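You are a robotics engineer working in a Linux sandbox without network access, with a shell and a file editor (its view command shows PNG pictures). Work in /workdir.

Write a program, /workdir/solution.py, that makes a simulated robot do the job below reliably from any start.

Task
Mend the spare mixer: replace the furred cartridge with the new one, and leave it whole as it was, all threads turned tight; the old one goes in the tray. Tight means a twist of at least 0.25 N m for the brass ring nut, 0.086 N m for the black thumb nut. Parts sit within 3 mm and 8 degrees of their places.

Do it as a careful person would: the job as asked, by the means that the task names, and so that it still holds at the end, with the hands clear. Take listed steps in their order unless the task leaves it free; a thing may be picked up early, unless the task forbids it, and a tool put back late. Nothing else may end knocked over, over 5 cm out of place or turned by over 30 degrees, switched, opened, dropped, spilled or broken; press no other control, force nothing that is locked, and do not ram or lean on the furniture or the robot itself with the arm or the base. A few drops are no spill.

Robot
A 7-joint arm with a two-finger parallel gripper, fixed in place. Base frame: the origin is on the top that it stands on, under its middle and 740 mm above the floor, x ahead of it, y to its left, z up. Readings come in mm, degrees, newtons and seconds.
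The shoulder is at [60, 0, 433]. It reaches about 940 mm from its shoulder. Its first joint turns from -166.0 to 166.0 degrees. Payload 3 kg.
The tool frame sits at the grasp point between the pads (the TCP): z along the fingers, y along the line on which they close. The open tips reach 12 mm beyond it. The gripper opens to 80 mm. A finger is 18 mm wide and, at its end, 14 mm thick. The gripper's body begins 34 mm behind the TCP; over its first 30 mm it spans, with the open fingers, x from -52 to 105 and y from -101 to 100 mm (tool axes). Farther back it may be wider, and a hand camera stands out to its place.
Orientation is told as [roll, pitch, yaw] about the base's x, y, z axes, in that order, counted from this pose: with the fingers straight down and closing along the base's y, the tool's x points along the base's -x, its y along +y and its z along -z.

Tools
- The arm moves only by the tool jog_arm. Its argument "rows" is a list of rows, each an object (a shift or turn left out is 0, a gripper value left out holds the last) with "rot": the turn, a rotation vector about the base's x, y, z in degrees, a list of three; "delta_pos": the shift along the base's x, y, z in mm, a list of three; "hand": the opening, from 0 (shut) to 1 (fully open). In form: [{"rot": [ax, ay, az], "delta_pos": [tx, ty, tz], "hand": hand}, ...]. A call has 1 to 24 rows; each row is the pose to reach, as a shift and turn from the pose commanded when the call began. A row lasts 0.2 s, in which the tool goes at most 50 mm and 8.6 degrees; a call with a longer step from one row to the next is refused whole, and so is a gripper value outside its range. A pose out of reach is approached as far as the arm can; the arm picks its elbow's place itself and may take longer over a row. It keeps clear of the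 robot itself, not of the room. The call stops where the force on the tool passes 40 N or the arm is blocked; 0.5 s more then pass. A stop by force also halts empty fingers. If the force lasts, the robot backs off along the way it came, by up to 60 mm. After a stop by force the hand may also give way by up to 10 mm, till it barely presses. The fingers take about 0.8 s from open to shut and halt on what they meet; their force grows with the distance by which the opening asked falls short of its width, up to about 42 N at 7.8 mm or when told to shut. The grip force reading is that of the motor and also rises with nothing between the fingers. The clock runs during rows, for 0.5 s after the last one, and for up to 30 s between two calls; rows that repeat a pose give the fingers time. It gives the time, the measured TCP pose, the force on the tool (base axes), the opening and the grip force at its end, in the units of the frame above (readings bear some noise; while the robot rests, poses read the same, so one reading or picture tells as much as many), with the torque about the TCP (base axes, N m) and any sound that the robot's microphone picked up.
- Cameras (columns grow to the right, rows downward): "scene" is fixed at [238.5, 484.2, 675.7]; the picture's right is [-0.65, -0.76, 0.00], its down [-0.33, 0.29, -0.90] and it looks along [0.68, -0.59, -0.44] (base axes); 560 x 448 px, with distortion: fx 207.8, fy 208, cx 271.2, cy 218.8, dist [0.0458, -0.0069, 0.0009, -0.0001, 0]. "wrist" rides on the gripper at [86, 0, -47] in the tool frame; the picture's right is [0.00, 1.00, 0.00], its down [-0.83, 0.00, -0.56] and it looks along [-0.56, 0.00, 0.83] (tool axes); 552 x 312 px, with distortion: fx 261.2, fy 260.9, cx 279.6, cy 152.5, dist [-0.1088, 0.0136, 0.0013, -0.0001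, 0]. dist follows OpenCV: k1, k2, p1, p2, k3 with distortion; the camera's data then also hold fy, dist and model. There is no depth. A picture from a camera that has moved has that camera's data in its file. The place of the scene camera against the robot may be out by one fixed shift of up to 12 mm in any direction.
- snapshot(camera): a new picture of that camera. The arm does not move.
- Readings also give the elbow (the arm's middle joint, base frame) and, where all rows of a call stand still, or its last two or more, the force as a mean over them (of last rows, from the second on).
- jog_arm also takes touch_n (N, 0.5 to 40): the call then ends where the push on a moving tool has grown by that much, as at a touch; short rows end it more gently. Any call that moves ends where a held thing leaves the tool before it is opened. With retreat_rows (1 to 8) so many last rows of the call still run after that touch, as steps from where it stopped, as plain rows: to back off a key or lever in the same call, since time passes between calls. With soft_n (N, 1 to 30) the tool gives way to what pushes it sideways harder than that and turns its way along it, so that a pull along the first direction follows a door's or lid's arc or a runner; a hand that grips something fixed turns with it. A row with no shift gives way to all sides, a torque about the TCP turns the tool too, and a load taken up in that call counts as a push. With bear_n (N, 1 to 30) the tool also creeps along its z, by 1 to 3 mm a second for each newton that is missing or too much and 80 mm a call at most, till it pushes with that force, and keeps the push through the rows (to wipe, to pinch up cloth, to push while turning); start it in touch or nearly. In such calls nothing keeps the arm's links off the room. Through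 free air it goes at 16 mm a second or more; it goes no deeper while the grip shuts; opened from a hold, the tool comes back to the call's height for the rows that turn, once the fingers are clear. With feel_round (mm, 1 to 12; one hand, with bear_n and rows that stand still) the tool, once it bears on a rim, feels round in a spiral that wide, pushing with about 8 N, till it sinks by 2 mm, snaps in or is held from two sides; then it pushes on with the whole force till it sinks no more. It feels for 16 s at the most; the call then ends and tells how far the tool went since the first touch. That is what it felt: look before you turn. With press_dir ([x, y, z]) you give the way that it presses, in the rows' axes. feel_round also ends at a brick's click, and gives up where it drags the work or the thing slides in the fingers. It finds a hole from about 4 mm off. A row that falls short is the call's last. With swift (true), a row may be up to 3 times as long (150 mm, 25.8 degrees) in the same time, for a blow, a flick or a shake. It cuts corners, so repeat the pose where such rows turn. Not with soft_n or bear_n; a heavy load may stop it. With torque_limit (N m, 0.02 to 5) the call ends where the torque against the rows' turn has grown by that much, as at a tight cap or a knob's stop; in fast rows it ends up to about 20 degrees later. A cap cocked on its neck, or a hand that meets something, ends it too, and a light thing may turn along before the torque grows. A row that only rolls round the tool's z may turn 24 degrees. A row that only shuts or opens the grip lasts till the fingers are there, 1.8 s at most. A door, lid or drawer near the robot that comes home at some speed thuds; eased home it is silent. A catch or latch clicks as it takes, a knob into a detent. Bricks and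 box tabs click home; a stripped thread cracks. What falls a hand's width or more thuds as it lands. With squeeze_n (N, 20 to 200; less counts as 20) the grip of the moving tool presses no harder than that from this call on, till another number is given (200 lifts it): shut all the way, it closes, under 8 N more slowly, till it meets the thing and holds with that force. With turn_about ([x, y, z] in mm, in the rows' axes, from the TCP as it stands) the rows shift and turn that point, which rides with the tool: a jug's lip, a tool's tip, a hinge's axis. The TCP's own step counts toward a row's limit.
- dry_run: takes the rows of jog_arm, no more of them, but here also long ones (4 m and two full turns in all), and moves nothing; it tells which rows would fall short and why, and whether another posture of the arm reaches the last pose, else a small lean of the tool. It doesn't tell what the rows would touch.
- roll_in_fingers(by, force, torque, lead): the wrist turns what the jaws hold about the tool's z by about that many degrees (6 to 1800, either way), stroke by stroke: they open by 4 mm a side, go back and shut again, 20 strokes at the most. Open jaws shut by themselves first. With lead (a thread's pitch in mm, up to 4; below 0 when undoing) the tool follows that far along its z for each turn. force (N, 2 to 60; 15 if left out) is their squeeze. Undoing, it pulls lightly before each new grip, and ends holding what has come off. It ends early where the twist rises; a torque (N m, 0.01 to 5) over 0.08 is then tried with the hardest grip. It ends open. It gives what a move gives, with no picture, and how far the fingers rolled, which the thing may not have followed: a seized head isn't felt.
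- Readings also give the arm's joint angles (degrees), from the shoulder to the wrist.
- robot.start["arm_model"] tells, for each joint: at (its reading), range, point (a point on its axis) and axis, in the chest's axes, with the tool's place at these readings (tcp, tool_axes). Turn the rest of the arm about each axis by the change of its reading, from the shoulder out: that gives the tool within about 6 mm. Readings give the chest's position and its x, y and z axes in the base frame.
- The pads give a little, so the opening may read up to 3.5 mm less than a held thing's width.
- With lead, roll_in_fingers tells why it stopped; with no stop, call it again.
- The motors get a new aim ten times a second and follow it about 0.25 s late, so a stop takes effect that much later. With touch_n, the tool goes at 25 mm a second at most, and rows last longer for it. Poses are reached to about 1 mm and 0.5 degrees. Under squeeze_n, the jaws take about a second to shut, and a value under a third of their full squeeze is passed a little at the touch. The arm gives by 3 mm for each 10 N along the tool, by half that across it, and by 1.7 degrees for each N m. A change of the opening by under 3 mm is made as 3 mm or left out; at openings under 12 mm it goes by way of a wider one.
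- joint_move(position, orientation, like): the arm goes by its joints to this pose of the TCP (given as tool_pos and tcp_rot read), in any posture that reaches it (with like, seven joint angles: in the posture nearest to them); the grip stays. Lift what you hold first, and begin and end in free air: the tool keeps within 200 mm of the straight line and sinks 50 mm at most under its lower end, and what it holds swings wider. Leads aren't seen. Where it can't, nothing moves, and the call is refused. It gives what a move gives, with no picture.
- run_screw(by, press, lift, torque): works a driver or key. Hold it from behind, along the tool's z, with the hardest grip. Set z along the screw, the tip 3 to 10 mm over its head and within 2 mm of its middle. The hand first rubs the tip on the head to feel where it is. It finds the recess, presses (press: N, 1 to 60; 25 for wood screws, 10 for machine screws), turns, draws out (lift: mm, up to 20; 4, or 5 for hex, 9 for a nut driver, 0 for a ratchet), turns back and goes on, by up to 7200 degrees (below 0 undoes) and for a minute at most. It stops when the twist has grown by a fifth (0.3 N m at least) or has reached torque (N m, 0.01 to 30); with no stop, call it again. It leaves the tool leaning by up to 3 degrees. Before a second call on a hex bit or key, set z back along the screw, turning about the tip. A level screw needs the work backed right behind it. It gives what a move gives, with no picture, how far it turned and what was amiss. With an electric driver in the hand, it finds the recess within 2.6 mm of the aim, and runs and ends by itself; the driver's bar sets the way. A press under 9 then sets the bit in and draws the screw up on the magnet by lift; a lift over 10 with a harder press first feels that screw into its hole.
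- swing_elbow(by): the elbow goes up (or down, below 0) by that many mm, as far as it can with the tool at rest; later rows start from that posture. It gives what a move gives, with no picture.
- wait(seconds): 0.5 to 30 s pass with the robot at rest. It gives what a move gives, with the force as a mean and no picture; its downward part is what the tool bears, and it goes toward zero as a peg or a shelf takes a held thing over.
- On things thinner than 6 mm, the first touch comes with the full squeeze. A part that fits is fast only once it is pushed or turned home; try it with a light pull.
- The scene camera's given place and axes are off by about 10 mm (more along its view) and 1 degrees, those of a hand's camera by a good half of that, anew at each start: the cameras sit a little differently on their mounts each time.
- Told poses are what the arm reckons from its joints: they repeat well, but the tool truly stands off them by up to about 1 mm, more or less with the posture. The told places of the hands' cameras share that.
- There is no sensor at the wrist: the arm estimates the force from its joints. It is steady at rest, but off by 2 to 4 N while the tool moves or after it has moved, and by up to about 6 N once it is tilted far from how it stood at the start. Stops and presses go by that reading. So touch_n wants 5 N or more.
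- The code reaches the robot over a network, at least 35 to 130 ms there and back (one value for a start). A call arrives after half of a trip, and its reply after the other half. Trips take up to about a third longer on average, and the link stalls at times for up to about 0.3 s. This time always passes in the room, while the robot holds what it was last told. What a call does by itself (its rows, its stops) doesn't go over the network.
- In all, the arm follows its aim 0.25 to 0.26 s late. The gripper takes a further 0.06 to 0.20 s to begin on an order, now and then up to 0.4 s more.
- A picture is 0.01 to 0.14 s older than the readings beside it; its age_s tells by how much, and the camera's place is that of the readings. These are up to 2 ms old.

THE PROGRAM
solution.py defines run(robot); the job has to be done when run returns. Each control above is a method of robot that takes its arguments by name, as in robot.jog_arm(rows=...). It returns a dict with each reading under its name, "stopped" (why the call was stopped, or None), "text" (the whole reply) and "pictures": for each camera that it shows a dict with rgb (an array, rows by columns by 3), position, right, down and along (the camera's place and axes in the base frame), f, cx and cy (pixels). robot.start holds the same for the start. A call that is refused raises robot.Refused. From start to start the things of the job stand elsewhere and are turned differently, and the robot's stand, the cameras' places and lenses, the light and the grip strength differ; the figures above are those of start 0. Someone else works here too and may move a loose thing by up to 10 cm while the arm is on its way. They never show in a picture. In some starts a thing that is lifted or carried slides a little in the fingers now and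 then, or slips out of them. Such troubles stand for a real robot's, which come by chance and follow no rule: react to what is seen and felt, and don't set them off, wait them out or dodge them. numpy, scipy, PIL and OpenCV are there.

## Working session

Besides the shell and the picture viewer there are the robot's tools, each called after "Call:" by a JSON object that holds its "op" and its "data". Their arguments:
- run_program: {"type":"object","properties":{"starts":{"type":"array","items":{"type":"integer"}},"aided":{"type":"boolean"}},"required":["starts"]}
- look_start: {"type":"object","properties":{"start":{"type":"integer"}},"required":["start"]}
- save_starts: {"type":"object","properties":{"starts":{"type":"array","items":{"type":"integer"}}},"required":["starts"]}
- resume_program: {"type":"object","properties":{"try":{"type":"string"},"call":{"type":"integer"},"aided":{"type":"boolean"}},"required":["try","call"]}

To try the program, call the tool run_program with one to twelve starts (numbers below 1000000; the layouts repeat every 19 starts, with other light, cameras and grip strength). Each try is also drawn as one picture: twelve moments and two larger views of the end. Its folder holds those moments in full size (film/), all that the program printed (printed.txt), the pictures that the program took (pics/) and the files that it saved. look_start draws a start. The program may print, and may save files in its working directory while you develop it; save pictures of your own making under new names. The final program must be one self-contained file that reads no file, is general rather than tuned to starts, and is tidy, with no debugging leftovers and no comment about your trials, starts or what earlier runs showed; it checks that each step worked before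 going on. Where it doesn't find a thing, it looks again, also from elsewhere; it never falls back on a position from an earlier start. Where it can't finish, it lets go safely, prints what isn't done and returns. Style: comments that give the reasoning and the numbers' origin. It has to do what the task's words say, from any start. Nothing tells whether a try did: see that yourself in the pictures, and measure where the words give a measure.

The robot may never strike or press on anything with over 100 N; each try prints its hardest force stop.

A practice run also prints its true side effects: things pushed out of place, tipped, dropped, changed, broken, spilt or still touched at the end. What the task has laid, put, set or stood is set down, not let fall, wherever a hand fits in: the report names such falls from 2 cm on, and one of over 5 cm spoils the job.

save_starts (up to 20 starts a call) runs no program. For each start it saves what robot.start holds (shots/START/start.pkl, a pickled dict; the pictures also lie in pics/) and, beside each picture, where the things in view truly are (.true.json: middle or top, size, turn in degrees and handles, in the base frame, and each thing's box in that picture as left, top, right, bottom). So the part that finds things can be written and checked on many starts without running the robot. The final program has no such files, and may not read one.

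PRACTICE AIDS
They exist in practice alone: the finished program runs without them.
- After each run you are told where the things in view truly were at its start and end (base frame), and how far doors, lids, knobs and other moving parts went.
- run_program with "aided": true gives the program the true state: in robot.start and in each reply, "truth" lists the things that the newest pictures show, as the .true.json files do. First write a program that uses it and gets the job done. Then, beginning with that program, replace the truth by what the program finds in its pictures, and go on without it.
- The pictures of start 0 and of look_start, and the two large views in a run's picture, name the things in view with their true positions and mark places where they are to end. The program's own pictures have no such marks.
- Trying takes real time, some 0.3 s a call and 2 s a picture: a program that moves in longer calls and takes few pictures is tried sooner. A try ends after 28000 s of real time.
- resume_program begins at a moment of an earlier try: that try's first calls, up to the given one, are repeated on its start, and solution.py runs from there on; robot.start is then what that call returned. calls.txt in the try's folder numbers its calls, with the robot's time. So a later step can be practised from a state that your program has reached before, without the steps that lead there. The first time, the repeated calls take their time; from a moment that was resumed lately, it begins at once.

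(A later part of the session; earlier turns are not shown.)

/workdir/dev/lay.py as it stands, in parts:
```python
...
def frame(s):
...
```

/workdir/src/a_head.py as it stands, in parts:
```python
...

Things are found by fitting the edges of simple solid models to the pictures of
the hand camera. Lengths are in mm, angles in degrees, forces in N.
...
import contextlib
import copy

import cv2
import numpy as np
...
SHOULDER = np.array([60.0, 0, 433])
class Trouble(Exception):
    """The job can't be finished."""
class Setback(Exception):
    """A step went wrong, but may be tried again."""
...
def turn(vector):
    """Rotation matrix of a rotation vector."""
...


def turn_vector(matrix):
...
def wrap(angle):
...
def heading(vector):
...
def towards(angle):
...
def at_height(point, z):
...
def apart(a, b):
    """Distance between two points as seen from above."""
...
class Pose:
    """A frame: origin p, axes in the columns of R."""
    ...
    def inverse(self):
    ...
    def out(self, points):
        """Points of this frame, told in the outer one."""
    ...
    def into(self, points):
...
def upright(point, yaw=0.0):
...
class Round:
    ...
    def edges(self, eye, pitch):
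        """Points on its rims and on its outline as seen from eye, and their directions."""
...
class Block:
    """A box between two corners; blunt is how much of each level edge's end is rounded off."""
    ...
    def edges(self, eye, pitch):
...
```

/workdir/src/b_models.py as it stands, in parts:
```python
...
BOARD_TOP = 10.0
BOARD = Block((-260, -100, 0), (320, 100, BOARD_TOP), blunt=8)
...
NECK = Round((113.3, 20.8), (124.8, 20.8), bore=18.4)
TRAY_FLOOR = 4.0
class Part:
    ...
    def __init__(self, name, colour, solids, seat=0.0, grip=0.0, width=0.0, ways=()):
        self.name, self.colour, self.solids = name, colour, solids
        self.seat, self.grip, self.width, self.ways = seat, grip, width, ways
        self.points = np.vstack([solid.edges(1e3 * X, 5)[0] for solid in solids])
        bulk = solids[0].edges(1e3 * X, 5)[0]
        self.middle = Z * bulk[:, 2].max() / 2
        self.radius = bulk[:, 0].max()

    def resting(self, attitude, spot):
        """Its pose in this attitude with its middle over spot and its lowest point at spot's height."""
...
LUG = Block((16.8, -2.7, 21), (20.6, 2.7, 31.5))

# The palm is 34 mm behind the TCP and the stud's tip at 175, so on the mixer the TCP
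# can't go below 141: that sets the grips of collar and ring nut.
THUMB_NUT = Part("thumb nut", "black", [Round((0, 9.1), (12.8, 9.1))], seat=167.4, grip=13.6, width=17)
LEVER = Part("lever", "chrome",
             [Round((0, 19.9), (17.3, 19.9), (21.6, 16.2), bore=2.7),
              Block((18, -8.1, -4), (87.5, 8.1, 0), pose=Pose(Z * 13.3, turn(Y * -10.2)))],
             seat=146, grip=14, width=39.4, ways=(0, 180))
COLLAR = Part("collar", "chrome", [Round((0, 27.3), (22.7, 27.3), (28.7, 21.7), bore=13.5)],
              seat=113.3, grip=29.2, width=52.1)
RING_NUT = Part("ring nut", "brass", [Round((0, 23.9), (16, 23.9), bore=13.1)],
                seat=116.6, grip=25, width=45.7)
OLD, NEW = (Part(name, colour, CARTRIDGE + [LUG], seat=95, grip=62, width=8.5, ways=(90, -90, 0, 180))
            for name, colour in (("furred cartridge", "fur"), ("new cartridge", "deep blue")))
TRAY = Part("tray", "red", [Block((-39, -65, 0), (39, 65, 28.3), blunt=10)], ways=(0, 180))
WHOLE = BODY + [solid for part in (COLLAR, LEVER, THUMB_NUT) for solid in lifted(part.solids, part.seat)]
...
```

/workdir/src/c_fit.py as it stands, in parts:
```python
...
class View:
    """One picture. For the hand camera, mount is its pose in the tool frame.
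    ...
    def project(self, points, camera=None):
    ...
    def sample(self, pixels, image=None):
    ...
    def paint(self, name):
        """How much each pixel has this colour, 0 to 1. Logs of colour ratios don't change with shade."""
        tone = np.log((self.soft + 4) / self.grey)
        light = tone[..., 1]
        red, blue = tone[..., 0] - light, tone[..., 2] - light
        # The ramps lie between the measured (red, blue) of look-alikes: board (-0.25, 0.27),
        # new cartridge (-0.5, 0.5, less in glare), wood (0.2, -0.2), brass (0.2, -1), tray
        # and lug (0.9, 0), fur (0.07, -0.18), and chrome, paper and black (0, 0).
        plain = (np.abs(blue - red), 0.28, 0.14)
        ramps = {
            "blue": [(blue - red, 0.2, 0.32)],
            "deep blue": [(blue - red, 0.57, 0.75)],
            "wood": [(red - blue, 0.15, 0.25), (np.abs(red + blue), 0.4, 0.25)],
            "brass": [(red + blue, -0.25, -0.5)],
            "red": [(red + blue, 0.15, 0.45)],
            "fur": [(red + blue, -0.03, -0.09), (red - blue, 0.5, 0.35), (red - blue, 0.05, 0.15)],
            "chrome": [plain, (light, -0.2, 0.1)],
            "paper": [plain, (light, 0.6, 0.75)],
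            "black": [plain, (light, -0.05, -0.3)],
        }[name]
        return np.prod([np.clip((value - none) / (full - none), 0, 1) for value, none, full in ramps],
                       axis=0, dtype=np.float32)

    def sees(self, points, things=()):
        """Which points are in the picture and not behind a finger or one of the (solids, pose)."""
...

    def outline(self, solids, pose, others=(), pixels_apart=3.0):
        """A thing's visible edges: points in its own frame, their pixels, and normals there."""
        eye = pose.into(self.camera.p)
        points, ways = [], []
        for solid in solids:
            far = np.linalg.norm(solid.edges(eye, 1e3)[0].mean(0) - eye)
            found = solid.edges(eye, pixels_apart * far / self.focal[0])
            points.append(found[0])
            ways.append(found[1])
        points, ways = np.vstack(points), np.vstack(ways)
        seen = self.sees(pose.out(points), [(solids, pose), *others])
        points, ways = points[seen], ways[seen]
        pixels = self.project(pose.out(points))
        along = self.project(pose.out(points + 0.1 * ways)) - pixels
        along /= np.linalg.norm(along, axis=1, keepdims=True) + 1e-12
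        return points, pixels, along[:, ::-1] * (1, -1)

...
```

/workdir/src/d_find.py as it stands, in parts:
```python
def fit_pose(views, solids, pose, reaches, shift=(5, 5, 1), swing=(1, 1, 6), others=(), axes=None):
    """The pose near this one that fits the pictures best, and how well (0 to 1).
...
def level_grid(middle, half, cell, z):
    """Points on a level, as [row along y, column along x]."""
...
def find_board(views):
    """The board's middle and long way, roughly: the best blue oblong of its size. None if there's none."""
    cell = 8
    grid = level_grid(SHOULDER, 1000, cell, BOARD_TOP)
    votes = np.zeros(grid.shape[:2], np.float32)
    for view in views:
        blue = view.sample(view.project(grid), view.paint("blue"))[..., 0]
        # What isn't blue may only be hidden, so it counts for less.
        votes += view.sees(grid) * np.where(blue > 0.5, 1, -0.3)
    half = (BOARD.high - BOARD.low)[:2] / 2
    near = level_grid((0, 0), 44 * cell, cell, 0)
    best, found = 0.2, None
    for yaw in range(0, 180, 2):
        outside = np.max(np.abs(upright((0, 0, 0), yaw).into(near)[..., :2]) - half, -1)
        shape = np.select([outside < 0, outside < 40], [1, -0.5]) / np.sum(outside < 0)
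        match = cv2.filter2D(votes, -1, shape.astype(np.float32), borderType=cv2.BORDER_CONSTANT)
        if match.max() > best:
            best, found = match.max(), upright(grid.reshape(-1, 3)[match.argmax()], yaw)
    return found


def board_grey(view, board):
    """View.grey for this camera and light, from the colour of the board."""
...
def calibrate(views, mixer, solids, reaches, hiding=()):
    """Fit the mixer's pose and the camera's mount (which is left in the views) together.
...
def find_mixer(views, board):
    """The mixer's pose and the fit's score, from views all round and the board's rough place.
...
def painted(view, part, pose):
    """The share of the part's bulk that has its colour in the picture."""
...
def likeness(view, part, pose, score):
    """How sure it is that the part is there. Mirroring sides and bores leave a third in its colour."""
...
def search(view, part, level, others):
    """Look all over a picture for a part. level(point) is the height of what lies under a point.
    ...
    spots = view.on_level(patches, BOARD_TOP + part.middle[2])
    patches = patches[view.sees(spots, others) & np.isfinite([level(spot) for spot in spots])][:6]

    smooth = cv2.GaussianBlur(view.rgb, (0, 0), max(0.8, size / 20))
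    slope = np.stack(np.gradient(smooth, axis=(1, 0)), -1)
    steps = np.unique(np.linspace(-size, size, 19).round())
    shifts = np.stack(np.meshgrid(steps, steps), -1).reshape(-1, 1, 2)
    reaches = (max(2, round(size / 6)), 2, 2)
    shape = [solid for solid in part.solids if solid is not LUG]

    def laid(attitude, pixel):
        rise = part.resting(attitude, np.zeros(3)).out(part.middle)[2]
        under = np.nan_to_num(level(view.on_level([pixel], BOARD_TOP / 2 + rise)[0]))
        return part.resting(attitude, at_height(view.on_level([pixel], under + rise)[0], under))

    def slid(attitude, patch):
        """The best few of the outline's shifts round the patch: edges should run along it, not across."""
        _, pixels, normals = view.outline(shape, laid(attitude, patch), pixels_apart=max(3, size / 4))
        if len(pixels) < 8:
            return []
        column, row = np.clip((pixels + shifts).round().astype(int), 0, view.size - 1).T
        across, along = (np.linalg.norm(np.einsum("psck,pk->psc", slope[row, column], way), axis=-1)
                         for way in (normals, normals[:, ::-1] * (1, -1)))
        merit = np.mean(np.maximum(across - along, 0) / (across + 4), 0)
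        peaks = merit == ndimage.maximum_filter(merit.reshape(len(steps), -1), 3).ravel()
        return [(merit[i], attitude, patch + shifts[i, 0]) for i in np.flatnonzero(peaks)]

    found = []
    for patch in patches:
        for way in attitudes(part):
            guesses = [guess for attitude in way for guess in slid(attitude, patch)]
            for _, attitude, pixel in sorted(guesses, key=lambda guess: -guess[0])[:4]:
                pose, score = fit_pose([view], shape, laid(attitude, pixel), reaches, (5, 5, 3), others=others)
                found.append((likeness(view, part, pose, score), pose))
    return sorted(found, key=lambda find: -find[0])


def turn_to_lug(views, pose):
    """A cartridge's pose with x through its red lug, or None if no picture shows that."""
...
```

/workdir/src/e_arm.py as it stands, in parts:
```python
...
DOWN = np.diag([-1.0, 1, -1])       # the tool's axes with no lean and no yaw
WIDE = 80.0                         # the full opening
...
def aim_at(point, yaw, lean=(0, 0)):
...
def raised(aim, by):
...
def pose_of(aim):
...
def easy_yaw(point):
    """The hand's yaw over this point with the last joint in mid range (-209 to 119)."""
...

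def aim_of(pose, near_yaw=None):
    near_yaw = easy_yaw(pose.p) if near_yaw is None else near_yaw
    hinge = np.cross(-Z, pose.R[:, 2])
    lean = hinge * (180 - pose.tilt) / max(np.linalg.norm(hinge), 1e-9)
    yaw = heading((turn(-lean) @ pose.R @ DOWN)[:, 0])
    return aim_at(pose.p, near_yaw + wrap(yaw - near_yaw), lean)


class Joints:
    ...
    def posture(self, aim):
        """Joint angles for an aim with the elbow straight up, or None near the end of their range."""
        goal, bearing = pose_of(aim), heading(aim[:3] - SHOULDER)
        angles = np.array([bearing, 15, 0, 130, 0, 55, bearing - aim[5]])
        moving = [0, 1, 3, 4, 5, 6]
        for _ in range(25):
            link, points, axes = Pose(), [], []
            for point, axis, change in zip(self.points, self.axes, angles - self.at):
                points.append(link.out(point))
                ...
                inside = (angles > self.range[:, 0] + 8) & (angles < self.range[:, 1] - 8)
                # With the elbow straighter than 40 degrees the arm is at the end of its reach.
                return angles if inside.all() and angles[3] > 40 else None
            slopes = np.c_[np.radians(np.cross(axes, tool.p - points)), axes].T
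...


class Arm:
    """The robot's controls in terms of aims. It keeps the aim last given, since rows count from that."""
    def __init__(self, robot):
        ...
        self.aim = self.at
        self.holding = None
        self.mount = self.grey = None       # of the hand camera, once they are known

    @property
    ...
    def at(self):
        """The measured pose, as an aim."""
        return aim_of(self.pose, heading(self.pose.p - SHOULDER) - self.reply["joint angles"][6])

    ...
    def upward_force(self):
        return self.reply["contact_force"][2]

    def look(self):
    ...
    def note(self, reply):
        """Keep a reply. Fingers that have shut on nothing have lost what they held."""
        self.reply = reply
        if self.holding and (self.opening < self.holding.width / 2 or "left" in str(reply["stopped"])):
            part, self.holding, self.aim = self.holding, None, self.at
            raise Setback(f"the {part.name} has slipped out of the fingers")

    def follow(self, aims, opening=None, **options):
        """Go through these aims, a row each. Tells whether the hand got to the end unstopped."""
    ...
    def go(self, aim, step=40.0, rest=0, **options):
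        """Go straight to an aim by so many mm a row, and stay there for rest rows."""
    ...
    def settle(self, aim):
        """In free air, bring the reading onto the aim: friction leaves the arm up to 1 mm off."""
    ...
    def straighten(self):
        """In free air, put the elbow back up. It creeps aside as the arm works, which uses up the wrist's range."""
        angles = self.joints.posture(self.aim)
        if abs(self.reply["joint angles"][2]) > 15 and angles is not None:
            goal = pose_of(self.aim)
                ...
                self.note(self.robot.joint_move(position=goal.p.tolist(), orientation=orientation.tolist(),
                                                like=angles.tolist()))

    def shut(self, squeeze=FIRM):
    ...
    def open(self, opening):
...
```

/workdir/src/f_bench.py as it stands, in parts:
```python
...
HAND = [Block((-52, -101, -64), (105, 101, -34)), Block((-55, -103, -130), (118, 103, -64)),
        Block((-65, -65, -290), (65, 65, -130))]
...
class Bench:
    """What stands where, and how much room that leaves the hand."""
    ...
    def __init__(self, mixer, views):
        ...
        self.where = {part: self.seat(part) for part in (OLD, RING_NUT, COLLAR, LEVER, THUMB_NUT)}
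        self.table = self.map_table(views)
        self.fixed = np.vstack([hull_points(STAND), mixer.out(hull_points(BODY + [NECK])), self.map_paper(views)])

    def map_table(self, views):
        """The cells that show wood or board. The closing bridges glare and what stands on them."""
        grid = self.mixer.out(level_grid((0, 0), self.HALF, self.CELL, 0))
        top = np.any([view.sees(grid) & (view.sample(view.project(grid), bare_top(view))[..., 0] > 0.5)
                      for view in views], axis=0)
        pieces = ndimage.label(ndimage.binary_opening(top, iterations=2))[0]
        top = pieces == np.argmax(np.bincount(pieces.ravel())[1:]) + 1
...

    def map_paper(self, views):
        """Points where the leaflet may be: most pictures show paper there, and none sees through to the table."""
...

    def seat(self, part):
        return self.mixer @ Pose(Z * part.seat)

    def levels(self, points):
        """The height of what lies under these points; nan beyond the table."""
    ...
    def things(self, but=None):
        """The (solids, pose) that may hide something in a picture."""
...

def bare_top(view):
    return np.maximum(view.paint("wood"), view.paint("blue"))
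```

View /workdir/v/a.png

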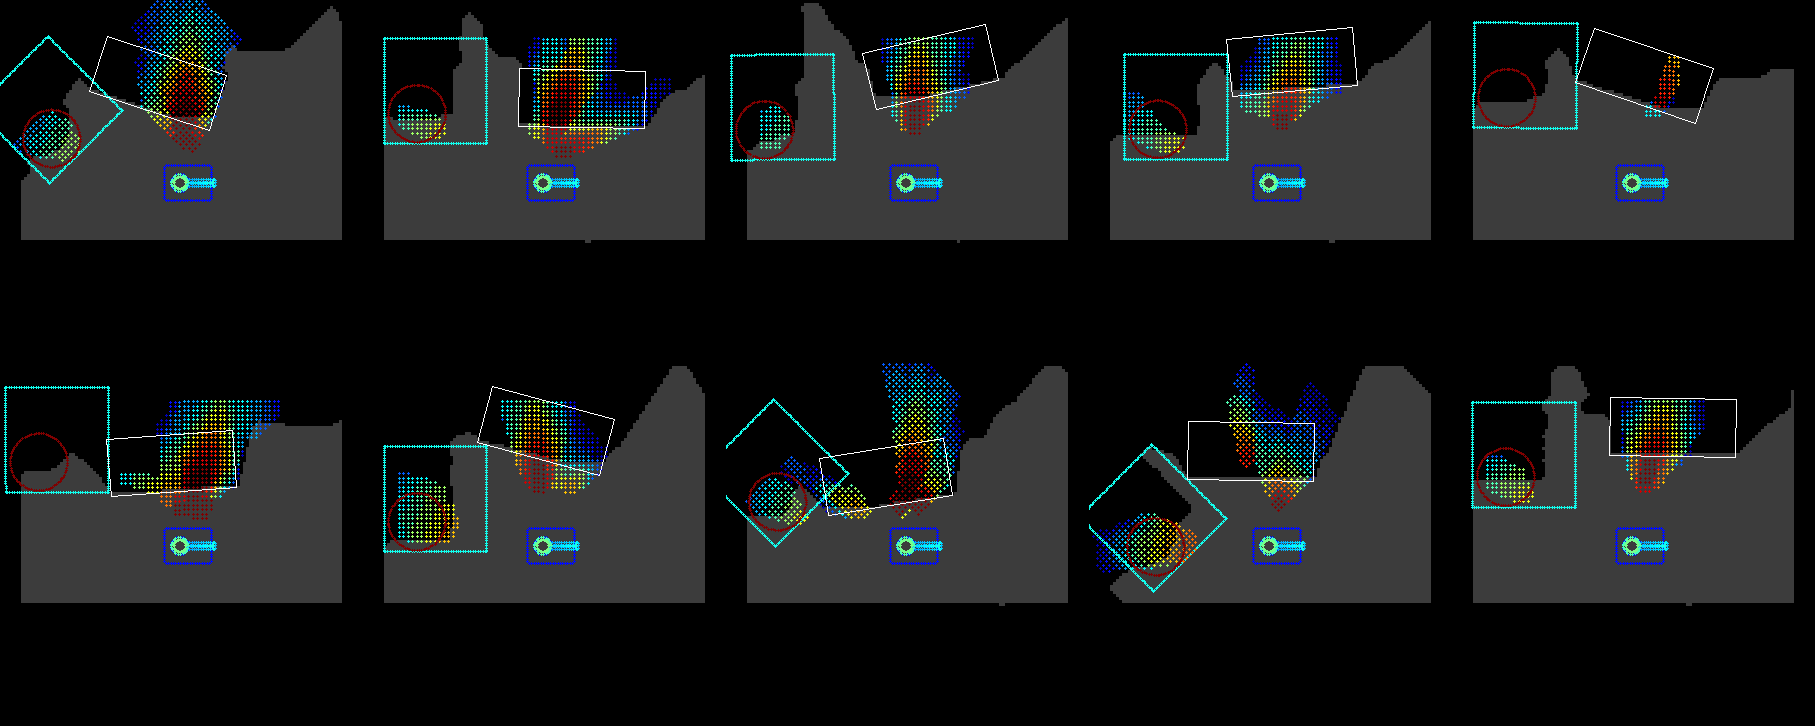

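```bash
cd /workdir && python - <<'E'
p='/workdir/src/f_bench.py'; s=open(p).read()
i=s.index('    def map_paper'); j=s.index('    def seat')
s=s[:i]+'''    def map_cover(self):
        """Points over what hides the table top, like the leaflet: 265 high and less steep than 2 in 1."""
        outline = np.zeros(self.table.shape, np.uint8)
        cv2.fillConvexPoly(outline, cv2.convexHull(np.argwhere(self.table)[:, ::-1].astype(np.int32)), 1)
        depth = ndimage.distance_transform_edt(~self.table)
        covered = ndimage.binary_opening((outline > 0) & ~self.table, iterations=2) & (depth < 20)
        return self.cells[covered] + np.outer(np.minimum(2 * self.CELL * depth[covered], 270), Z)

'''+s[j:]
s=s.replace("self.map_paper(views)","self.map_cover()").replace('''        self.table = self.map_table(views)''','''        self.cells = mixer.out(level_grid((0, 0), self.HALF, self.CELL, 0))
        self.table = self.map_table(views)''')
s=s.replace('''        grid = self.mixer.out(level_grid((0, 0), self.HALF, self.CELL, 0))
        top = np.any([view.sees(grid) & (view.sample(view.project(grid), bare_top(view))[..., 0] > 0.5)
                      for view in views], axis=0)
''','''        top = np.any([view.shows(self.cells, view.paint("wood") + view.paint("blue")) for view in views], axis=0)
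''')
s=s[:s.index('\n\ndef bare_top')]
open(p,'w').write(s)
p='/workdir/src/c_fit.py'; s=open(p).read()
s=s.replace('''            "paper": [plain, (light, 0.6, 0.75)],
''','').replace("chrome, paper and black","chrome and black")
s=s.replace('''    def outline(self''','''    def shows(self, points, paint):
        """Which points are in sight and have this paint."""
        return self.sees(points) & (self.sample(self.project(points), paint)[..., 0] > 0.5)

    def outline(self''')
open(p,'w').write(s)
p='/workdir/src/d_find.py'; s=open(p).read()
s=s.replace('''        blue = view.sample(view.project(grid), view.paint("blue"))[..., 0]
''','').replace("np.where(blue > 0.5, 1, -0.3)",'np.where(view.shows(grid, view.paint("blue")), 1, -0.3)')
open(p,'w').write(s)
p='/workdir/src/e_arm.py'; s=open(p).read()
s=s.replace('''"""Joint angles for an aim with the elbow straight up, or None near the end of their range."""''','''"""Joint angles and the wrist's place for an aim, with the elbow straight up; None out of reach."""''')
s=s.replace("return angles if inside.all() and angles[3] > 40 else None","return (angles, points[5]) if inside.all() and angles[3] > 45 else None").replace("straighter than 40","straighter than 45")
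s=s.replace('''        angles = self.joints.posture(self.aim)
        if abs(self.reply["joint angles"][2]) > 15 and angles is not None:''','''        posture = self.joints.posture(self.aim)
        if abs(self.reply["joint angles"][2]) > 15 and posture:''').replace("like=angles.tolist()","like=posture[0].tolist()")
s=s.replace('''        self.reply = reply
        if self.holding''','''        self.reply = reply
        self.heard += str(reply.get("heard", ""))
        if self.holding''').replace('''        self.holding = None
        self.mount''','''        self.holding = None
        self.heard = ""
        self.mount''')
s=s.replace('''def aim_of(pose, near_yaw=None):''','''def easiest(yaw, point):
    """This yaw, give or take whole turns, with the wrist wound least."""
    return easy_yaw(point) + wrap(yaw - easy_yaw(point))


def aim_of(pose, near_yaw):''').replace('''    near_yaw = easy_yaw(pose.p) if near_yaw is None else near_yaw
''','')
open(p,'w').write(s)
p='/workdir/src/b_models.py'; s=open(p).read()
s=s.replace('''# The palm is 34 mm behind the TCP and the stud's tip at 175, so on the mixer the TCP
# can't go below 141: that sets the grips of collar and ring nut.
''','''STUD_TIP = 175.0
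LOWEST = STUD_TIP - 34 + 0.2        # of the TCP over the stud, since the palm is 34 mm behind it

''').replace("grip=25,","grip=21,")
open(p,'w').write(s)
E
cat > src/g_job.py <<'E'


# ------------------------------------------------------------------ handling

GAP = 12.0          # kept between the hand and anything else on the way
PLAY = 16.0         # by which the fingers open wider than a part
TRIES = 5


class Handler:
    """Finds loose things, takes them up and puts them down."""

    def __init__(self, robot):
        self.robot = robot
        self.arm = Arm(robot)
        self.bench = None
        self.held = None        # the held part's pose in the tool frame

    # ---- looking round

    def look_down(self, point, yaw):
        """A picture from high over a point. Leaning by 34 degrees points the camera straight down."""
        arm = self.arm
        aim = aim_at(at_height(point, 450) + 45 * towards(yaw), easiest(yaw, point), 34 * towards(yaw + 90))
        arm.go(aim_at(at_height(arm.aim, max(arm.aim[2], 330)), arm.aim[5], arm.aim[3:5]))
        arm.go(aim, rest=1, opening=WIDE)
        return arm.look()

    def look_round(self, point, height, turns):
        """Pictures from over a point with the wrist at these angles from its middle."""
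        views = []
        for angle in turns:
            self.arm.go(aim_at(at_height(point, height), easy_yaw(point) + angle), rest=1)
            self.arm.straighten()
            views.append(self.arm.look())
        return views

    def survey(self):
        """Find the mixer, the true place of the hand camera and the table's extent."""
        arm, pictures = self.arm, self.robot.start["pictures"]
        wide = [View(pictures["scene"]), View(pictures["wrist"], arm.pose, opening=arm.opening)]
        for bearing in heading(arm.aim - aim_at(SHOULDER, 0)) + np.array([0, -40, 40, 0]):
            board = find_board(wide)
            if board:
                across = min((board.yaw - 90, board.yaw + 90),
                             key=lambda yaw: abs(easiest(yaw, board.p) - easy_yaw(board.p)))
                views = [self.look_down(board.p, across)]
                wide += views
                board = find_board(views)
            if board:
                arm.grey = views[0].grey = board_grey(views[0], board)
                views += self.look_round(board.p, 310, (120, 0, -120))
                mixer, score = find_mixer(views, board)
                if score > 0.55:
                    views += self.look_round(mixer.p, 215, (-120, 0, 120))
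                    mixer, _ = calibrate(views, mixer, [BOARD] + WHOLE, (5, 3, 2, 2))
                    arm.mount = views[0].mount
                    self.bench = Bench(mixer, views)
                    trace("survey", mixer.p, mixer.yaw, score, arm.mount.p)
                    for part in (TRAY, NEW):
                        self.bench.where[part] = self.sight(part, views[0]) or self.locate(part)
                    return
            wide.append(self.look_down(SHOULDER + 480 * towards(bearing), bearing + 90))
        raise Trouble("the mixer is nowhere to be seen")

    def sight(self, part, view):
        """The part's likeliest pose in one picture, or None."""
        found = search(view, part, self.bench.level, self.bench.things(part))
        trace("sight", part.name, [(f[0], f[1].p, f[1].tilt) for f in found[:2]])
        return found[0][1] if found and found[0][0] > 0.45 else None

    def look_at(self, point, yaw):
        """A near picture of a point, from as low and as far out as the hand gets."""
        obstacles, inward = self.bench.obstacles(), -towards(heading(point - SHOULDER))
        for height, back in itertools.product(range(150, 331, 30), range(0, 201, 25)):
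            aim = aim_at(at_height(point, height) + back * inward, yaw)
            if self.reaches(aim, obstacles) and self.bench.room(aim, obstacles, WIDE) > 20:
                self.travel(aim, WIDE)
                return self.arm.look()
        return None

    def examine(self, part, point):
        """The pose of a part near this point on which near pictures from two sides agree, or None."""
        views, guesses = [], []
        others = self.bench.things(part)
        for angle in sorted((-45, 50, 135, -130), key=lambda a: abs(easy_yaw(point) + a - self.arm.aim[5])):
            view = self.look_at(point, easy_yaw(point) + angle)
            pose = view and self.sight(part, view)
            if not pose:
                continue
            point = pose.out(part.middle)
            views, guesses = views[-1:] + [view], guesses[-1:] + [pose]
            pose, score = max((fit_pose(views, part.shape, guess, (6, 4, 2, 2), (5, 5, 5), (3, 3, 6), others)
                               for guess in guesses), key=lambda fit: fit[1])
            if part is NEW and pose.tilt < 45:
                pose = turn_to_lug(views, pose)
            trace("examine", part.name, len(views), score, pose and (pose.p, pose.tilt, pose.yaw))
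            if len(views) == 2 and score > 0.45 and pose:
                return pose
        return None

    def locate(self, part):
        """Find a part: first near its last known place, then from high over the bench."""
        bench = self.bench
        last = bench.where.get(part)
        pose = last and self.examine(part, last.out(part.middle))
        for along, across, yaw in ((30, 0, 90), (-60, -80, 0), (150, -60, 90), (30, 120, 90)):
            if pose:
                break
            pose = self.sight(part, self.look_down(bench.mixer.out([along, across, 0]), bench.mixer.yaw + yaw))
            if pose:
                bench.where[part] = pose
                pose = self.examine(part, pose.out(part.middle))
        if not pose:
            raise Trouble(f"the {part.name} is nowhere to be seen")
        bench.where[part] = pose
        return pose

    # ---- getting about

    def load(self):
        """Boxes round the held part's solids, in the tool frame."""
        part = self.arm.holding
        corners = [solid.edges(1e3 * X, 5)[0] for solid in part.solids] if part else []
        return [Block(points.min(0), points.max(0), pose=self.held) for points in corners]

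    def reaches(self, aim, obstacles):
        """Whether the arm gets there with its wrist, which is about 70 mm round, well clear."""
        posture = self.arm.joints.posture(aim)
        return bool(posture) and posture[1][2] > 130 and np.linalg.norm(obstacles - posture[1], axis=1).min() > 90

    def travel(self, aim, opening=None):
        """Go up, across and down to an aim, as high as what is in the way requires."""
        arm, load = self.arm, self.load()
        obstacles = self.bench.obstacles(arm.holding)
        widest = max(arm.opening, opening or 0)
        steps = 2 + int(max(apart(aim, arm.aim) / 15, np.abs(aim - arm.aim)[3:].max() / 6))
        for height in max(arm.aim[2], aim[2]) + np.arange(0, 300, 15):
            up, over = raised(arm.aim, height - arm.aim[2]), raised(aim, height - aim[2])
            if all(self.bench.room(way, obstacles, widest, load) > GAP for way in np.linspace(up, over, steps)):
                break
        for corner in (up, over, aim):
            if np.abs(corner - arm.aim).max() > 0.1 or (opening and abs(opening - arm.opening) > 3):
                if not arm.go(corner, opening=opening):
                    raise Setback("the hand met something on its way")
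            if corner is over:
                arm.straighten()

    def check_hold(self, resting=False):
        """See how the part sits in the fingers. While it still rests on something, its height is known."""
        arm, part = self.arm, self.arm.holding
        view, tool = arm.look(), arm.pose
        pose, score = fit_pose([view], part.solids, tool @ self.held, (8, 5, 3, 2),
                               (2, 0.5, 0.05 if resting else 2), (0.1, 0.1, 3) if resting else (1, 2, 1), axes=tool.R)
        held = tool.inverse() @ pose
        trace("hold", part.name, resting, score, "was", self.held.p, "is", held.p, turn_vector(held.R @ self.held.R.T))
        return held, score

    # ---- taking up and putting down

    def grasps(self, part, pose):
        """The aims at which the fingers can take a part lying like this, the best first."""
        bench = self.bench
        obstacles = bench.obstacles(part)
        if pose.tilt < 45 or pose.tilt > 135:
            yaws = [pose.yaw + way for way in part.ways] or bench.mixer.yaw + np.arange(0, 360, 30)
        else:
            yaws = heading(pose.R[:, 2]) + np.array([0, 180])
        point = pose.out(Z * part.grip if pose.tilt < 45 or LUG in part.solids else part.middle)
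        ground = pose.out(part.points)[:, 2].min()
        options = []
        for yaw, swing in itertools.product(yaws, range(-40, 41, 5)):
            aim = aim_at(point, easiest(yaw, point), swing * towards(yaw + 90))
            tool = pose_of(aim)
            tips = tool.out([(-9, 0, 12), (9, 0, 12)])[:, 2].min()
            aim[:3] += tool.R[:, 2] / tool.R[2, 2] * max(0, ground + 1.5 - tips)
            room = bench.room(aim, obstacles, part.width + PLAY)
            if room > 4:
                tilt, _ = self.righting(part, pose_of(aim).inverse() @ pose)
                wound = abs(aim[5] - easy_yaw(point) + 20)
                options.append((2 * tilt + 0.3 * abs(swing) + 15 * bool(swing) + 0.02 * wound - min(room, 20), aim))
        return (aim for _, aim in sorted(options, key=lambda option: option[0]) if self.reaches(aim, obstacles))

    @staticmethod
    def righting(part, held):
        """The least tilt with which a part held like this can be put down, and the hand's swing for it."""
        corners = np.vstack([block.corners for block in HAND])
        options = []
        for swing in range(-72, 73, 2):
            attitude = turn(Y * swing) @ DOWN
            if np.min(corners @ attitude[2]) > np.min(held.out(part.points) @ attitude[2]) + 8:
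                options.append((Pose(R=attitude @ held.R).tilt, swing))
        return min(options)

    def close_on(self, part, aim):
        """From straight behind an aim, go in and shut the fingers on the part."""
        arm = self.arm
        if not arm.go(aim, step=4, touch_n=8) and np.linalg.norm((arm.at - aim)[:3]) > 2:
            arm.go(raised(arm.aim, 40))
            raise Setback(f"the fingers met something over the {part.name}")
        arm.shut()
        trace("grip", part.name, arm.opening, arm.at - aim)
        if abs(arm.opening - part.width) > 4.5:
            arm.open(part.width + PLAY)
            arm.go(raised(arm.aim, 40))
            raise Setback(f"the fingers missed the {part.name}")
        arm.holding = part
        self.held = arm.pose.inverse() @ self.bench.where[part]

    def pick(self, part):
        """Take up a loose part, after a last look from just over it."""
        arm, bench = self.arm, self.bench
        pose = bench.where[part]
        aim = next(self.grasps(part, pose), None)
        if aim is None:
            raise Trouble(f"the hand can't get at the {part.name}")
        back = aim_at(-pose_of(aim).R[:, 2], 0)
        self.travel(aim + 55 * back, WIDE)
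        view = arm.look()
        seen, score = fit_pose([view], part.solids, pose, (6, 4, 2, 2), (3, 3, 0.05), (0.1, 0.1, 4),
                               bench.things(part))
        trace("pick", part.name, aim, score, painted(view, part, seen), seen.p - pose.p, wrap(seen.yaw - pose.yaw))
        if likeness(view, part, seen, score) < 0.45:
            raise Setback(f"the {part.name} is no longer where it was")
        bench.where[part] = seen
        point = pose.into(aim[:3])
        aim += aim_at(seen.out(point) - pose.out(point), turn_vector(seen.R @ pose.R.T)[2])
        arm.go(aim + 35 * back, opening=part.width + PLAY)
        arm.settle(arm.aim)
        self.close_on(part, aim)
        self.held.p[1] = 0
        self.held, _ = self.check_hold(resting=True)
        arm.go(raised(arm.aim, 30), step=10)

    def aim_for(self, pose, near_yaw):
        """The aim that gives the held part this pose."""
        return aim_of(pose @ self.held.inverse(), near_yaw)

    def free_spots(self):
        """(cost, spot) for parking a part: best on the board, near the mixer and behind it."""
        mixer = self.bench.mixer
        local = np.array([(x, y, 0) for x in range(-235, 320, 15) for y in range(-180, 181, 15)])
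        spots = mixer.out(local)
        spots[:, 2] = self.bench.levels(spots)
        return [(apart(near, (-60, 0)) / 10 + 20 * (spot[2] == 0), spot) for near, spot in zip(local, spots)
                if spot[2] in (0, BOARD_TOP) and 280 < apart(spot, SHOULDER) < 700]

    def put_down(self, spots, margin=8, tips=(0,)):
        """Stand the held part on the best of these (cost, spot) that leaves room, and let go.

        The ground has to be even for margin round its foot. tips are angles by which the
        hand may lean outward to reach farther.
        """
        arm, bench, part = self.arm, self.bench, self.arm.holding
        obstacles, load = bench.obstacles(part), self.load()
        _, swing = self.righting(part, self.held)
        rim = (part.radius + margin) * np.array([towards(angle) for angle in range(0, 360, 30)])
        spots = [(cost, spot) for cost, spot in spots if np.all(bench.levels(spot + rim) == spot[2])]
        options = sorted(((cost + abs(angle) / 15 + 2 * tip, spot, bench.mixer.yaw + angle, tip)
                          for cost, spot in spots for angle in range(-180, 180, 30) for tip in tips),
                         key=lambda option: option[0])
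        best, aim = np.inf, None
        for cost, spot, yaw, tip in options:
            if cost > best:
                break
            lean = swing * towards(yaw + 90) - tip * towards(heading(spot - SHOULDER) + 90)
            attitude = pose_of(aim_at(spot, yaw, lean)).R @ self.held.R
            option = self.aim_for(part.resting(attitude, spot), easy_yaw(spot))
            room = min(bench.room(option, obstacles, part.width + PLAY),
                       bench.room(option, obstacles, part.width, load) * 8 / margin)
            cost += 3 * max(0, 20 - room)
            if room > 6 and cost < best and self.reaches(option, obstacles):
                best, aim = cost, option
        if aim is None:
            raise Trouble(f"there is no room to put the {part.name} down")
        trace("put", part.name, aim, best)
        self.travel(raised(aim, 45))
        self.check_hold()
        arm.go(raised(aim, 8))
        arm.settle(arm.aim)
        arm.go(raised(aim, -1), step=1.5, touch_n=6)
        bench.where[part] = arm.pose @ self.held
        trace("down", part.name, arm.at - aim, arm.upward_force, bench.where[part].p)
        arm.open(part.width + PLAY)
        arm.go(arm.aim - aim_at(50 * arm.pose.R[:, 2], 0), step=15)


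# ------------------------------------------------------------------- the job

STROKE = 240.0          # of the wrist's 328 degrees
THREAD = 1100.0         # both nuts go three turns and a little from catching to tight
PITCH = {THUMB_NUT: 0.7, RING_NUT: 1.5}
TIGHT = {THUMB_NUT: 0.086, RING_NUT: 0.25}


class Fitter(Handler):
    """The work on the mixer."""

    def __init__(self, robot):
        super().__init__(robot)
        self.felt = []

    def feel_axis(self):
        """A grip on something fast pulls the hand onto its middle, along the line on which the fingers close."""
        tool = self.arm.pose
        self.felt.append((tool.R[:2, 1], tool.R[:2, 1] @ tool.p[:2]))
        trace("felt", self.arm.at[5], tool.R[:2, 1] @ (tool.p - self.bench.mixer.p)[:2], self.on_axis(0) - self.bench.mixer.p, "q3", self.arm.reply["joint angles"][2], self.arm.opening)

    def on_axis(self, z):
        """A point of the mixer's axis: the last grips decide, and the pictures where they leave it open."""
        lines = self.felt[-10:] + [(0.3 * way, 0.3 * way @ self.bench.mixer.p[:2]) for way in np.eye(2)]
        return at_height(np.linalg.lstsq(*map(np.array, zip(*lines)), rcond=None)[0], z)

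    def grip_aim(self, part, yaw):
        return aim_at(self.on_axis(max(part.seat + part.grip, LOWEST)), yaw)

    def grip_in_place(self, part, yaw):
        """Shut the fingers on a part that is on the mixer."""
        arm, aim = self.arm, self.grip_aim(part, yaw)
        self.travel(aim_at(self.on_axis(215), yaw), part.width + PLAY)
        arm.go(raised(aim, 20))
        arm.settle(arm.aim)
        self.close_on(part, aim)
        self.feel_axis()
        self.check_hold(True)
        self.check_hold()

    def twist(self, part, angle):
        """One stroke with a nut, following its thread."""
        arm = self.arm
        rows = int(abs(angle) / 20) + 1
        way = aim_at(Z * max(PITCH[part] * angle / 360, LOWEST - 0.5 - arm.aim[2]), angle)
        if not arm.follow([arm.aim + way * row / rows for row in range(1, rows + 1)]):
            raise Setback(f"the {part.name} jams")
        self.feel_axis()

    def regrip(self, part, yaw):
        arm = self.arm
        arm.open(part.width + 12)
        arm.go(self.grip_aim(part, arm.aim[5]))
        arm.go(self.grip_aim(part, yaw))
        arm.shut()
        arm.holding = part
        self.feel_axis()

    def comes_off(self):
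        """A light pull: 3 mm are 10 N if the nut is on its thread, and the hand then stays behind."""
        arm = self.arm
        aim, before = arm.aim, arm.at[2]
        arm.go(raised(aim, before + 3 - aim[2]), step=1.6)
        loose = arm.at[2] - before > 1.8
        trace("pull", before - aim[2], arm.at[2] - before, arm.upward_force)
        arm.go(aim)
        return loose

    def unscrew(self, part):
        first = easy_yaw(self.bench.mixer.p) - STROKE / 2
        self.grip_in_place(part, first)
        for stroke in range(1, 11):
            self.twist(part, STROKE)
            if stroke * STROKE > THREAD / 2 and self.comes_off():
                foot = self.on_axis(part.seat + PITCH[part] * THREAD / 360)
                self.held = self.arm.pose.inverse() @ upright(foot)
                return
            self.regrip(part, first)
        raise Setback(f"the {part.name} doesn't come off its thread")

    def take_off(self, part):
        """Take a part off the mixer and lift it clear."""
        arm, mixer = self.arm, self.bench.mixer
        if part in PITCH:
            self.unscrew(part)
        else:
            self.grip_in_place(part, easiest(self.bench.where[part].yaw + (part.ways or [0])[0], mixer.p))
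        clear = (NECK.z[-1] if part is OLD else STUD_TIP) + 20 - part.seat
        aim = aim_at(self.on_axis(arm.aim[2]), arm.aim[5])
        if not (arm.go(raised(aim, 20), step=2.5) and arm.go(raised(aim, clear), step=8)):
            raise Setback(f"the {part.name} is stuck")
        self.check_hold()

    def tray_spots(self):
        tray = self.locate(TRAY)
        return [(np.hypot(x, y) / 5, tray.out([x, y, 0]) * (X + Y) + Z * (tray.p[2] + TRAY_FLOOR))
                for x in range(-12, 13, 6) for y in range(-36, 37, 12)]

    def remove(self, part):
        """Take a part off and put it down: the furred cartridge in the tray, the others nearby."""
        spots = self.tray_spots() if part is OLD else self.free_spots()
        self.take_off(part)
        if part is OLD:
            self.put_down(spots, margin=4, tips=(0, 6, 12, 18))
        else:
            self.put_down(spots)

    def stand_up(self, part):
        for _ in range(TRIES):
            if self.bench.where[part].tilt < 20:
                return
            self.pick(part)
            self.put_down(self.free_spots())
            self.locate(part)

    def lower_on(self, part, yaw, foot):
        """Lower the held part along the mixer's axis till its foot is at this height.

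        The fits have about 1 mm of play. Where it lands on a rim instead, it is lifted
        and tried a little to the side, first across the fingers, where it is known least.
        """
        arm = self.arm

        def aim(height, aside=(0, 0)):
            attitude = pose_of(aim_at(Z, yaw)).R
            return aim_at(self.on_axis(height) + attitude @ ([*aside, 0] - self.held.p), yaw)

        height = NECK.z[-1] if part is NEW else STUD_TIP
        self.travel(aim(height + 20))
        self.check_hold()
        for aside in ((0, 0), (0, 0), (0.7, 0), (-0.7, 0), (0, 0.7), (0, -0.7), (1.4, 0), (-1.4, 0)):
            arm.go(aim(height + 3, aside), step=8)
            arm.settle(arm.aim)
            arm.go(aim(foot - 1, aside), step=2, touch_n=7)
            height = (arm.pose @ self.held).p[2]
            trace("lower", part.name, aside, height, arm.reply["contact_force"], arm.reply["stopped"], (arm.at - aim(height, aside)))
            if height < foot + 1.5:
                return
        arm.go(aim(STUD_TIP + 20), step=8)
        raise Setback(f"the {part.name} doesn't go on")

    def press(self, foot, force):
        """Push the held part down till its foot is at this height, with this force at most."""
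        arm = self.arm
        for _ in range(12):
            over = (arm.pose @ self.held).p[2] - foot
            # The arm gives 3 mm for each 10 N, so aiming that far past the reading sets the force.
            arm.go(raised(arm.aim, arm.at[2] - 0.3 * force - arm.aim[2]), step=2)
            trace("press", over, arm.at[2], arm.reply["contact_force"], arm.reply["stopped"], arm.reply.get("heard"))
            if over - ((arm.pose @ self.held).p[2] - foot) < 0.7:
                break
        arm.go(raised(arm.aim, arm.at[2] - arm.aim[2]))

    def let_go(self):
        arm = self.arm
        arm.open(arm.opening + PLAY)
        arm.go(raised(arm.aim, 215 - arm.aim[2]), step=15)

    def screw_on(self, part):
        arm = self.arm
        first = easy_yaw(self.bench.mixer.p) + STROKE / 2
        self.lower_on(part, first, part.seat + PITCH[part] * THREAD / 360)
        for _ in range(3):
            self.twist(part, -STROKE)
            if not self.comes_off():
                break
            self.regrip(part, first)
        else:
            raise Setback(f"the {part.name} doesn't catch its thread")
        for _ in range(4):
            self.regrip(part, first)
            self.twist(part, -STROKE)
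        self.regrip(part, first - 100)
        arm.holding = None
        arm.note(self.robot.roll_in_fingers(by=360, force=20, torque=1.5 * TIGHT[part], lead=PITCH[part]))
        arm.aim = arm.at
        trace("roll", arm.reply["text"])

    def refit(self, part):
        arm, bench = self.arm, self.bench
        self.pick(part)
        yaw = easiest(bench.mixer.yaw - (Pose(R=DOWN) @ self.held).yaw * bool(part.ways), bench.mixer.p)
        if part.ways:
            yaw = easiest(bench.mixer.yaw + 90 * round(wrap(yaw - bench.mixer.yaw) / 90), bench.mixer.p)
        if part in PITCH:
            self.screw_on(part)
        elif part is NEW:
            self.lower_on(part, yaw, 110)
            self.press(part.seat, 32)
        elif part is COLLAR:
            self.lower_on(part, yaw, part.seat + 3)
            self.press(part.seat, 20)
        else:
            self.lower_on(part, yaw + wrap(bench.where[NEW].yaw - bench.mixer.yaw), part.seat)
        self.let_go()
        arm.go(aim_at(self.on_axis(215), easiest(bench.mixer.yaw + 45, bench.mixer.p)), opening=WIDE)
        pose, score = fit_pose([arm.look()], part.solids, bench.seat(part), (5, 3, 2, 2), (1, 1, 3), (1, 1, 5), bench.things(part))
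        trace("seated", part.name, score, pose.p - bench.seat(part).p, pose.tilt, wrap(pose.yaw - bench.mixer.yaw))
        bench.where[part] = pose


def run(robot):
    fitter = Fitter(robot)
    fitter.survey()
    fitter.locate(NEW)
    fitter.stand_up(NEW)
    for part in (THUMB_NUT, LEVER, COLLAR, RING_NUT, OLD):
        fitter.remove(part)
    for part in (NEW, RING_NUT, COLLAR, LEVER, THUMB_NUT):
        fitter.refit(part)
E
python - <<'E'
p='/workdir/src/a_head.py'; s=open(p).read()
s=s.replace("import copy\n","import copy\nimport itertools\n"); open(p,'w').write(s)
p='/workdir/src/b_models.py'; s=open(p).read()
s=s.replace('''        self.points = np''','''        self.shape = [solid for solid in solids if solid is not LUG]        # what looks alike all round
        self.points = np'''); open(p,'w').write(s)
p='/workdir/src/d_find.py'; s=open(p).read()
s=s.replace('''    shape = [solid for solid in part.solids if solid is not LUG]
''','').replace("view.outline(shape,","view.outline(part.shape,").replace("fit_pose([view], shape,","fit_pose([view], part.shape,"); open(p,'w').write(s)
E
cat > dev/wrap.py <<'E'


# ===== dev wrapper =====
import pickle as _pk, traceback as _tb, time as _tm
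_LOG=[]; _TR=[]; _REPLAY=None
def _fmt(a):
    if isinstance(a,(float,np.floating)): return f'{a:.2f}'
    if isinstance(a,np.ndarray): return '['+' '.join(f'{x:.1f}' if abs(x)>9 else f'{x:.2f}' for x in a.ravel())+']'
    if isinstance(a,(list,tuple)): return '('+' '.join(map(_fmt,a))+')'
    if isinstance(a,str) and '\n' in a: return ' | '.join(l for l in a.split('\n') if not l.startswith(('elbow','chest','joint','time_s','tool_pos','tcp_rot','contact_force','opening','grip_force','mean force','stops so')))
    return str(a)
def trace(*a):
    t=next((r['time_s'] for _,_,r in _LOG[::-1] if isinstance(r,dict) and 'time_s' in r),0)
    _TR.append(f'{len(_LOG)-1} {t:.0f}s '+' '.join(map(_fmt,a)))
class _Proxy:
    def __init__(s,robot,old=()):
        s._r=robot; s._old=list(old); s.Refused=robot.Refused
        s.start=s._old[0][2] if old else robot.start; _LOG.append(('start',{},s.start))
    def __getattr__(s,name):
        def call(**kw):
            if len(_LOG)<len(s._old):
                n,k,r=s._old[len(_LOG)]; assert n==name,(len(_LOG),n,name)
                if n=='jog_arm':
                    d=np.abs(np.r_[k['rows'][-1]['delta_pos'],k['rows'][-1]['rot']]-np.r_[kw['rows'][-1]['delta_pos'],kw['rows'][-1]['rot']]).max()
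                    if d>.5: trace('REPLAY DIFF',d)
                kw=k
            else:
                try: r=getattr(s._r,name)(**kw)
                except s.Refused as e: r=str(e)
            _LOG.append((name,kw,r))
            if isinstance(r,str): trace('REFUSED',name,r); raise s.Refused(r)
            if r.get('heard') or (r.get('stopped') and 'touch_n' not in kw) or 'out of reach' in r['text']: trace('!!',name,r['text'])
            return r
        return call
_run=run
def run(robot):
    old=_pk.load(open(_REPLAY[0],'rb'))[:_REPLAY[1]+1] if _REPLAY else ()
    try: _run(_Proxy(robot,old))
    except Exception: e=_tb.format_exc(); _TR.append(e); print(e[-400:])
    finally:
        trace('END cpu',_tm.process_time()); print(_TR[-1])
        open('trace.txt','w').write('\n'.join(_TR)+'\n'); _pk.dump(_LOG,open('log.pkl','wb'))
E
cat > dev/build.py <<'E'
"""build.py [final | RUN CALL]: src/*.py -> solution.py"""
import sys,glob,re
s=''.join(open(f).read() for f in sorted(glob.glob('/workdir/src/*.py')))
if sys.argv[1:]==['final']: s=re.sub(r'(?m)^ *trace\(.*\n','',s)
else:
    s+=open('/workdir/dev/wrap.py').read()
    if len(sys.argv)==3: s+=f'_REPLAY=("/workdir/runs/{sys.argv[1]}/log.pkl",{sys.argv[2]})\n'
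open('/workdir/solution.py','w').write(s); compile(s,'s','exec'); print(len(s.split('\n')),'lines')
E
python dev/build.py; python -m pyflakes solution.py 2>&1 | head; python dev/g10.py | head -10
```

```text
1375 lines
python3.13: No module named pyflakes
19 2462 0.2 24 0.001
20 3093 0.2 24 0.0009
21 3108 0.2 19 0.001
23 2382 0.2 16 0.001
24 2226 0.2 24 0.0009
25 2269 0.2 24 0.001
28 2632 0.2 0 0.0011
29 2571 0.3 24 0.001
30 3118 0.2 0 0.001
31 3076 0.2 24 0.001Traceback (most recent call last):
  File "/workdir/dev/g10.py", line 17, in <module>
    for a in (aim_at([290,370,181],90),aim_at([340,745,76],90),aim_at([340,745,200],90),aim_at([250,190,24],45),aim_at([440,400,73],180,(0,70)),aim_at([440,400,73],0,(0,70))): t=time.time(); print(J.posture(a),round(time.time()-t,3),aim_of(pose_of(a)).round(1))
                                                                                                                                                                                                                                         ~~~~~~^^^^^^^^^^^^
TypeError: aim_of() missing 1 required positional argument: 'near_yaw'
```

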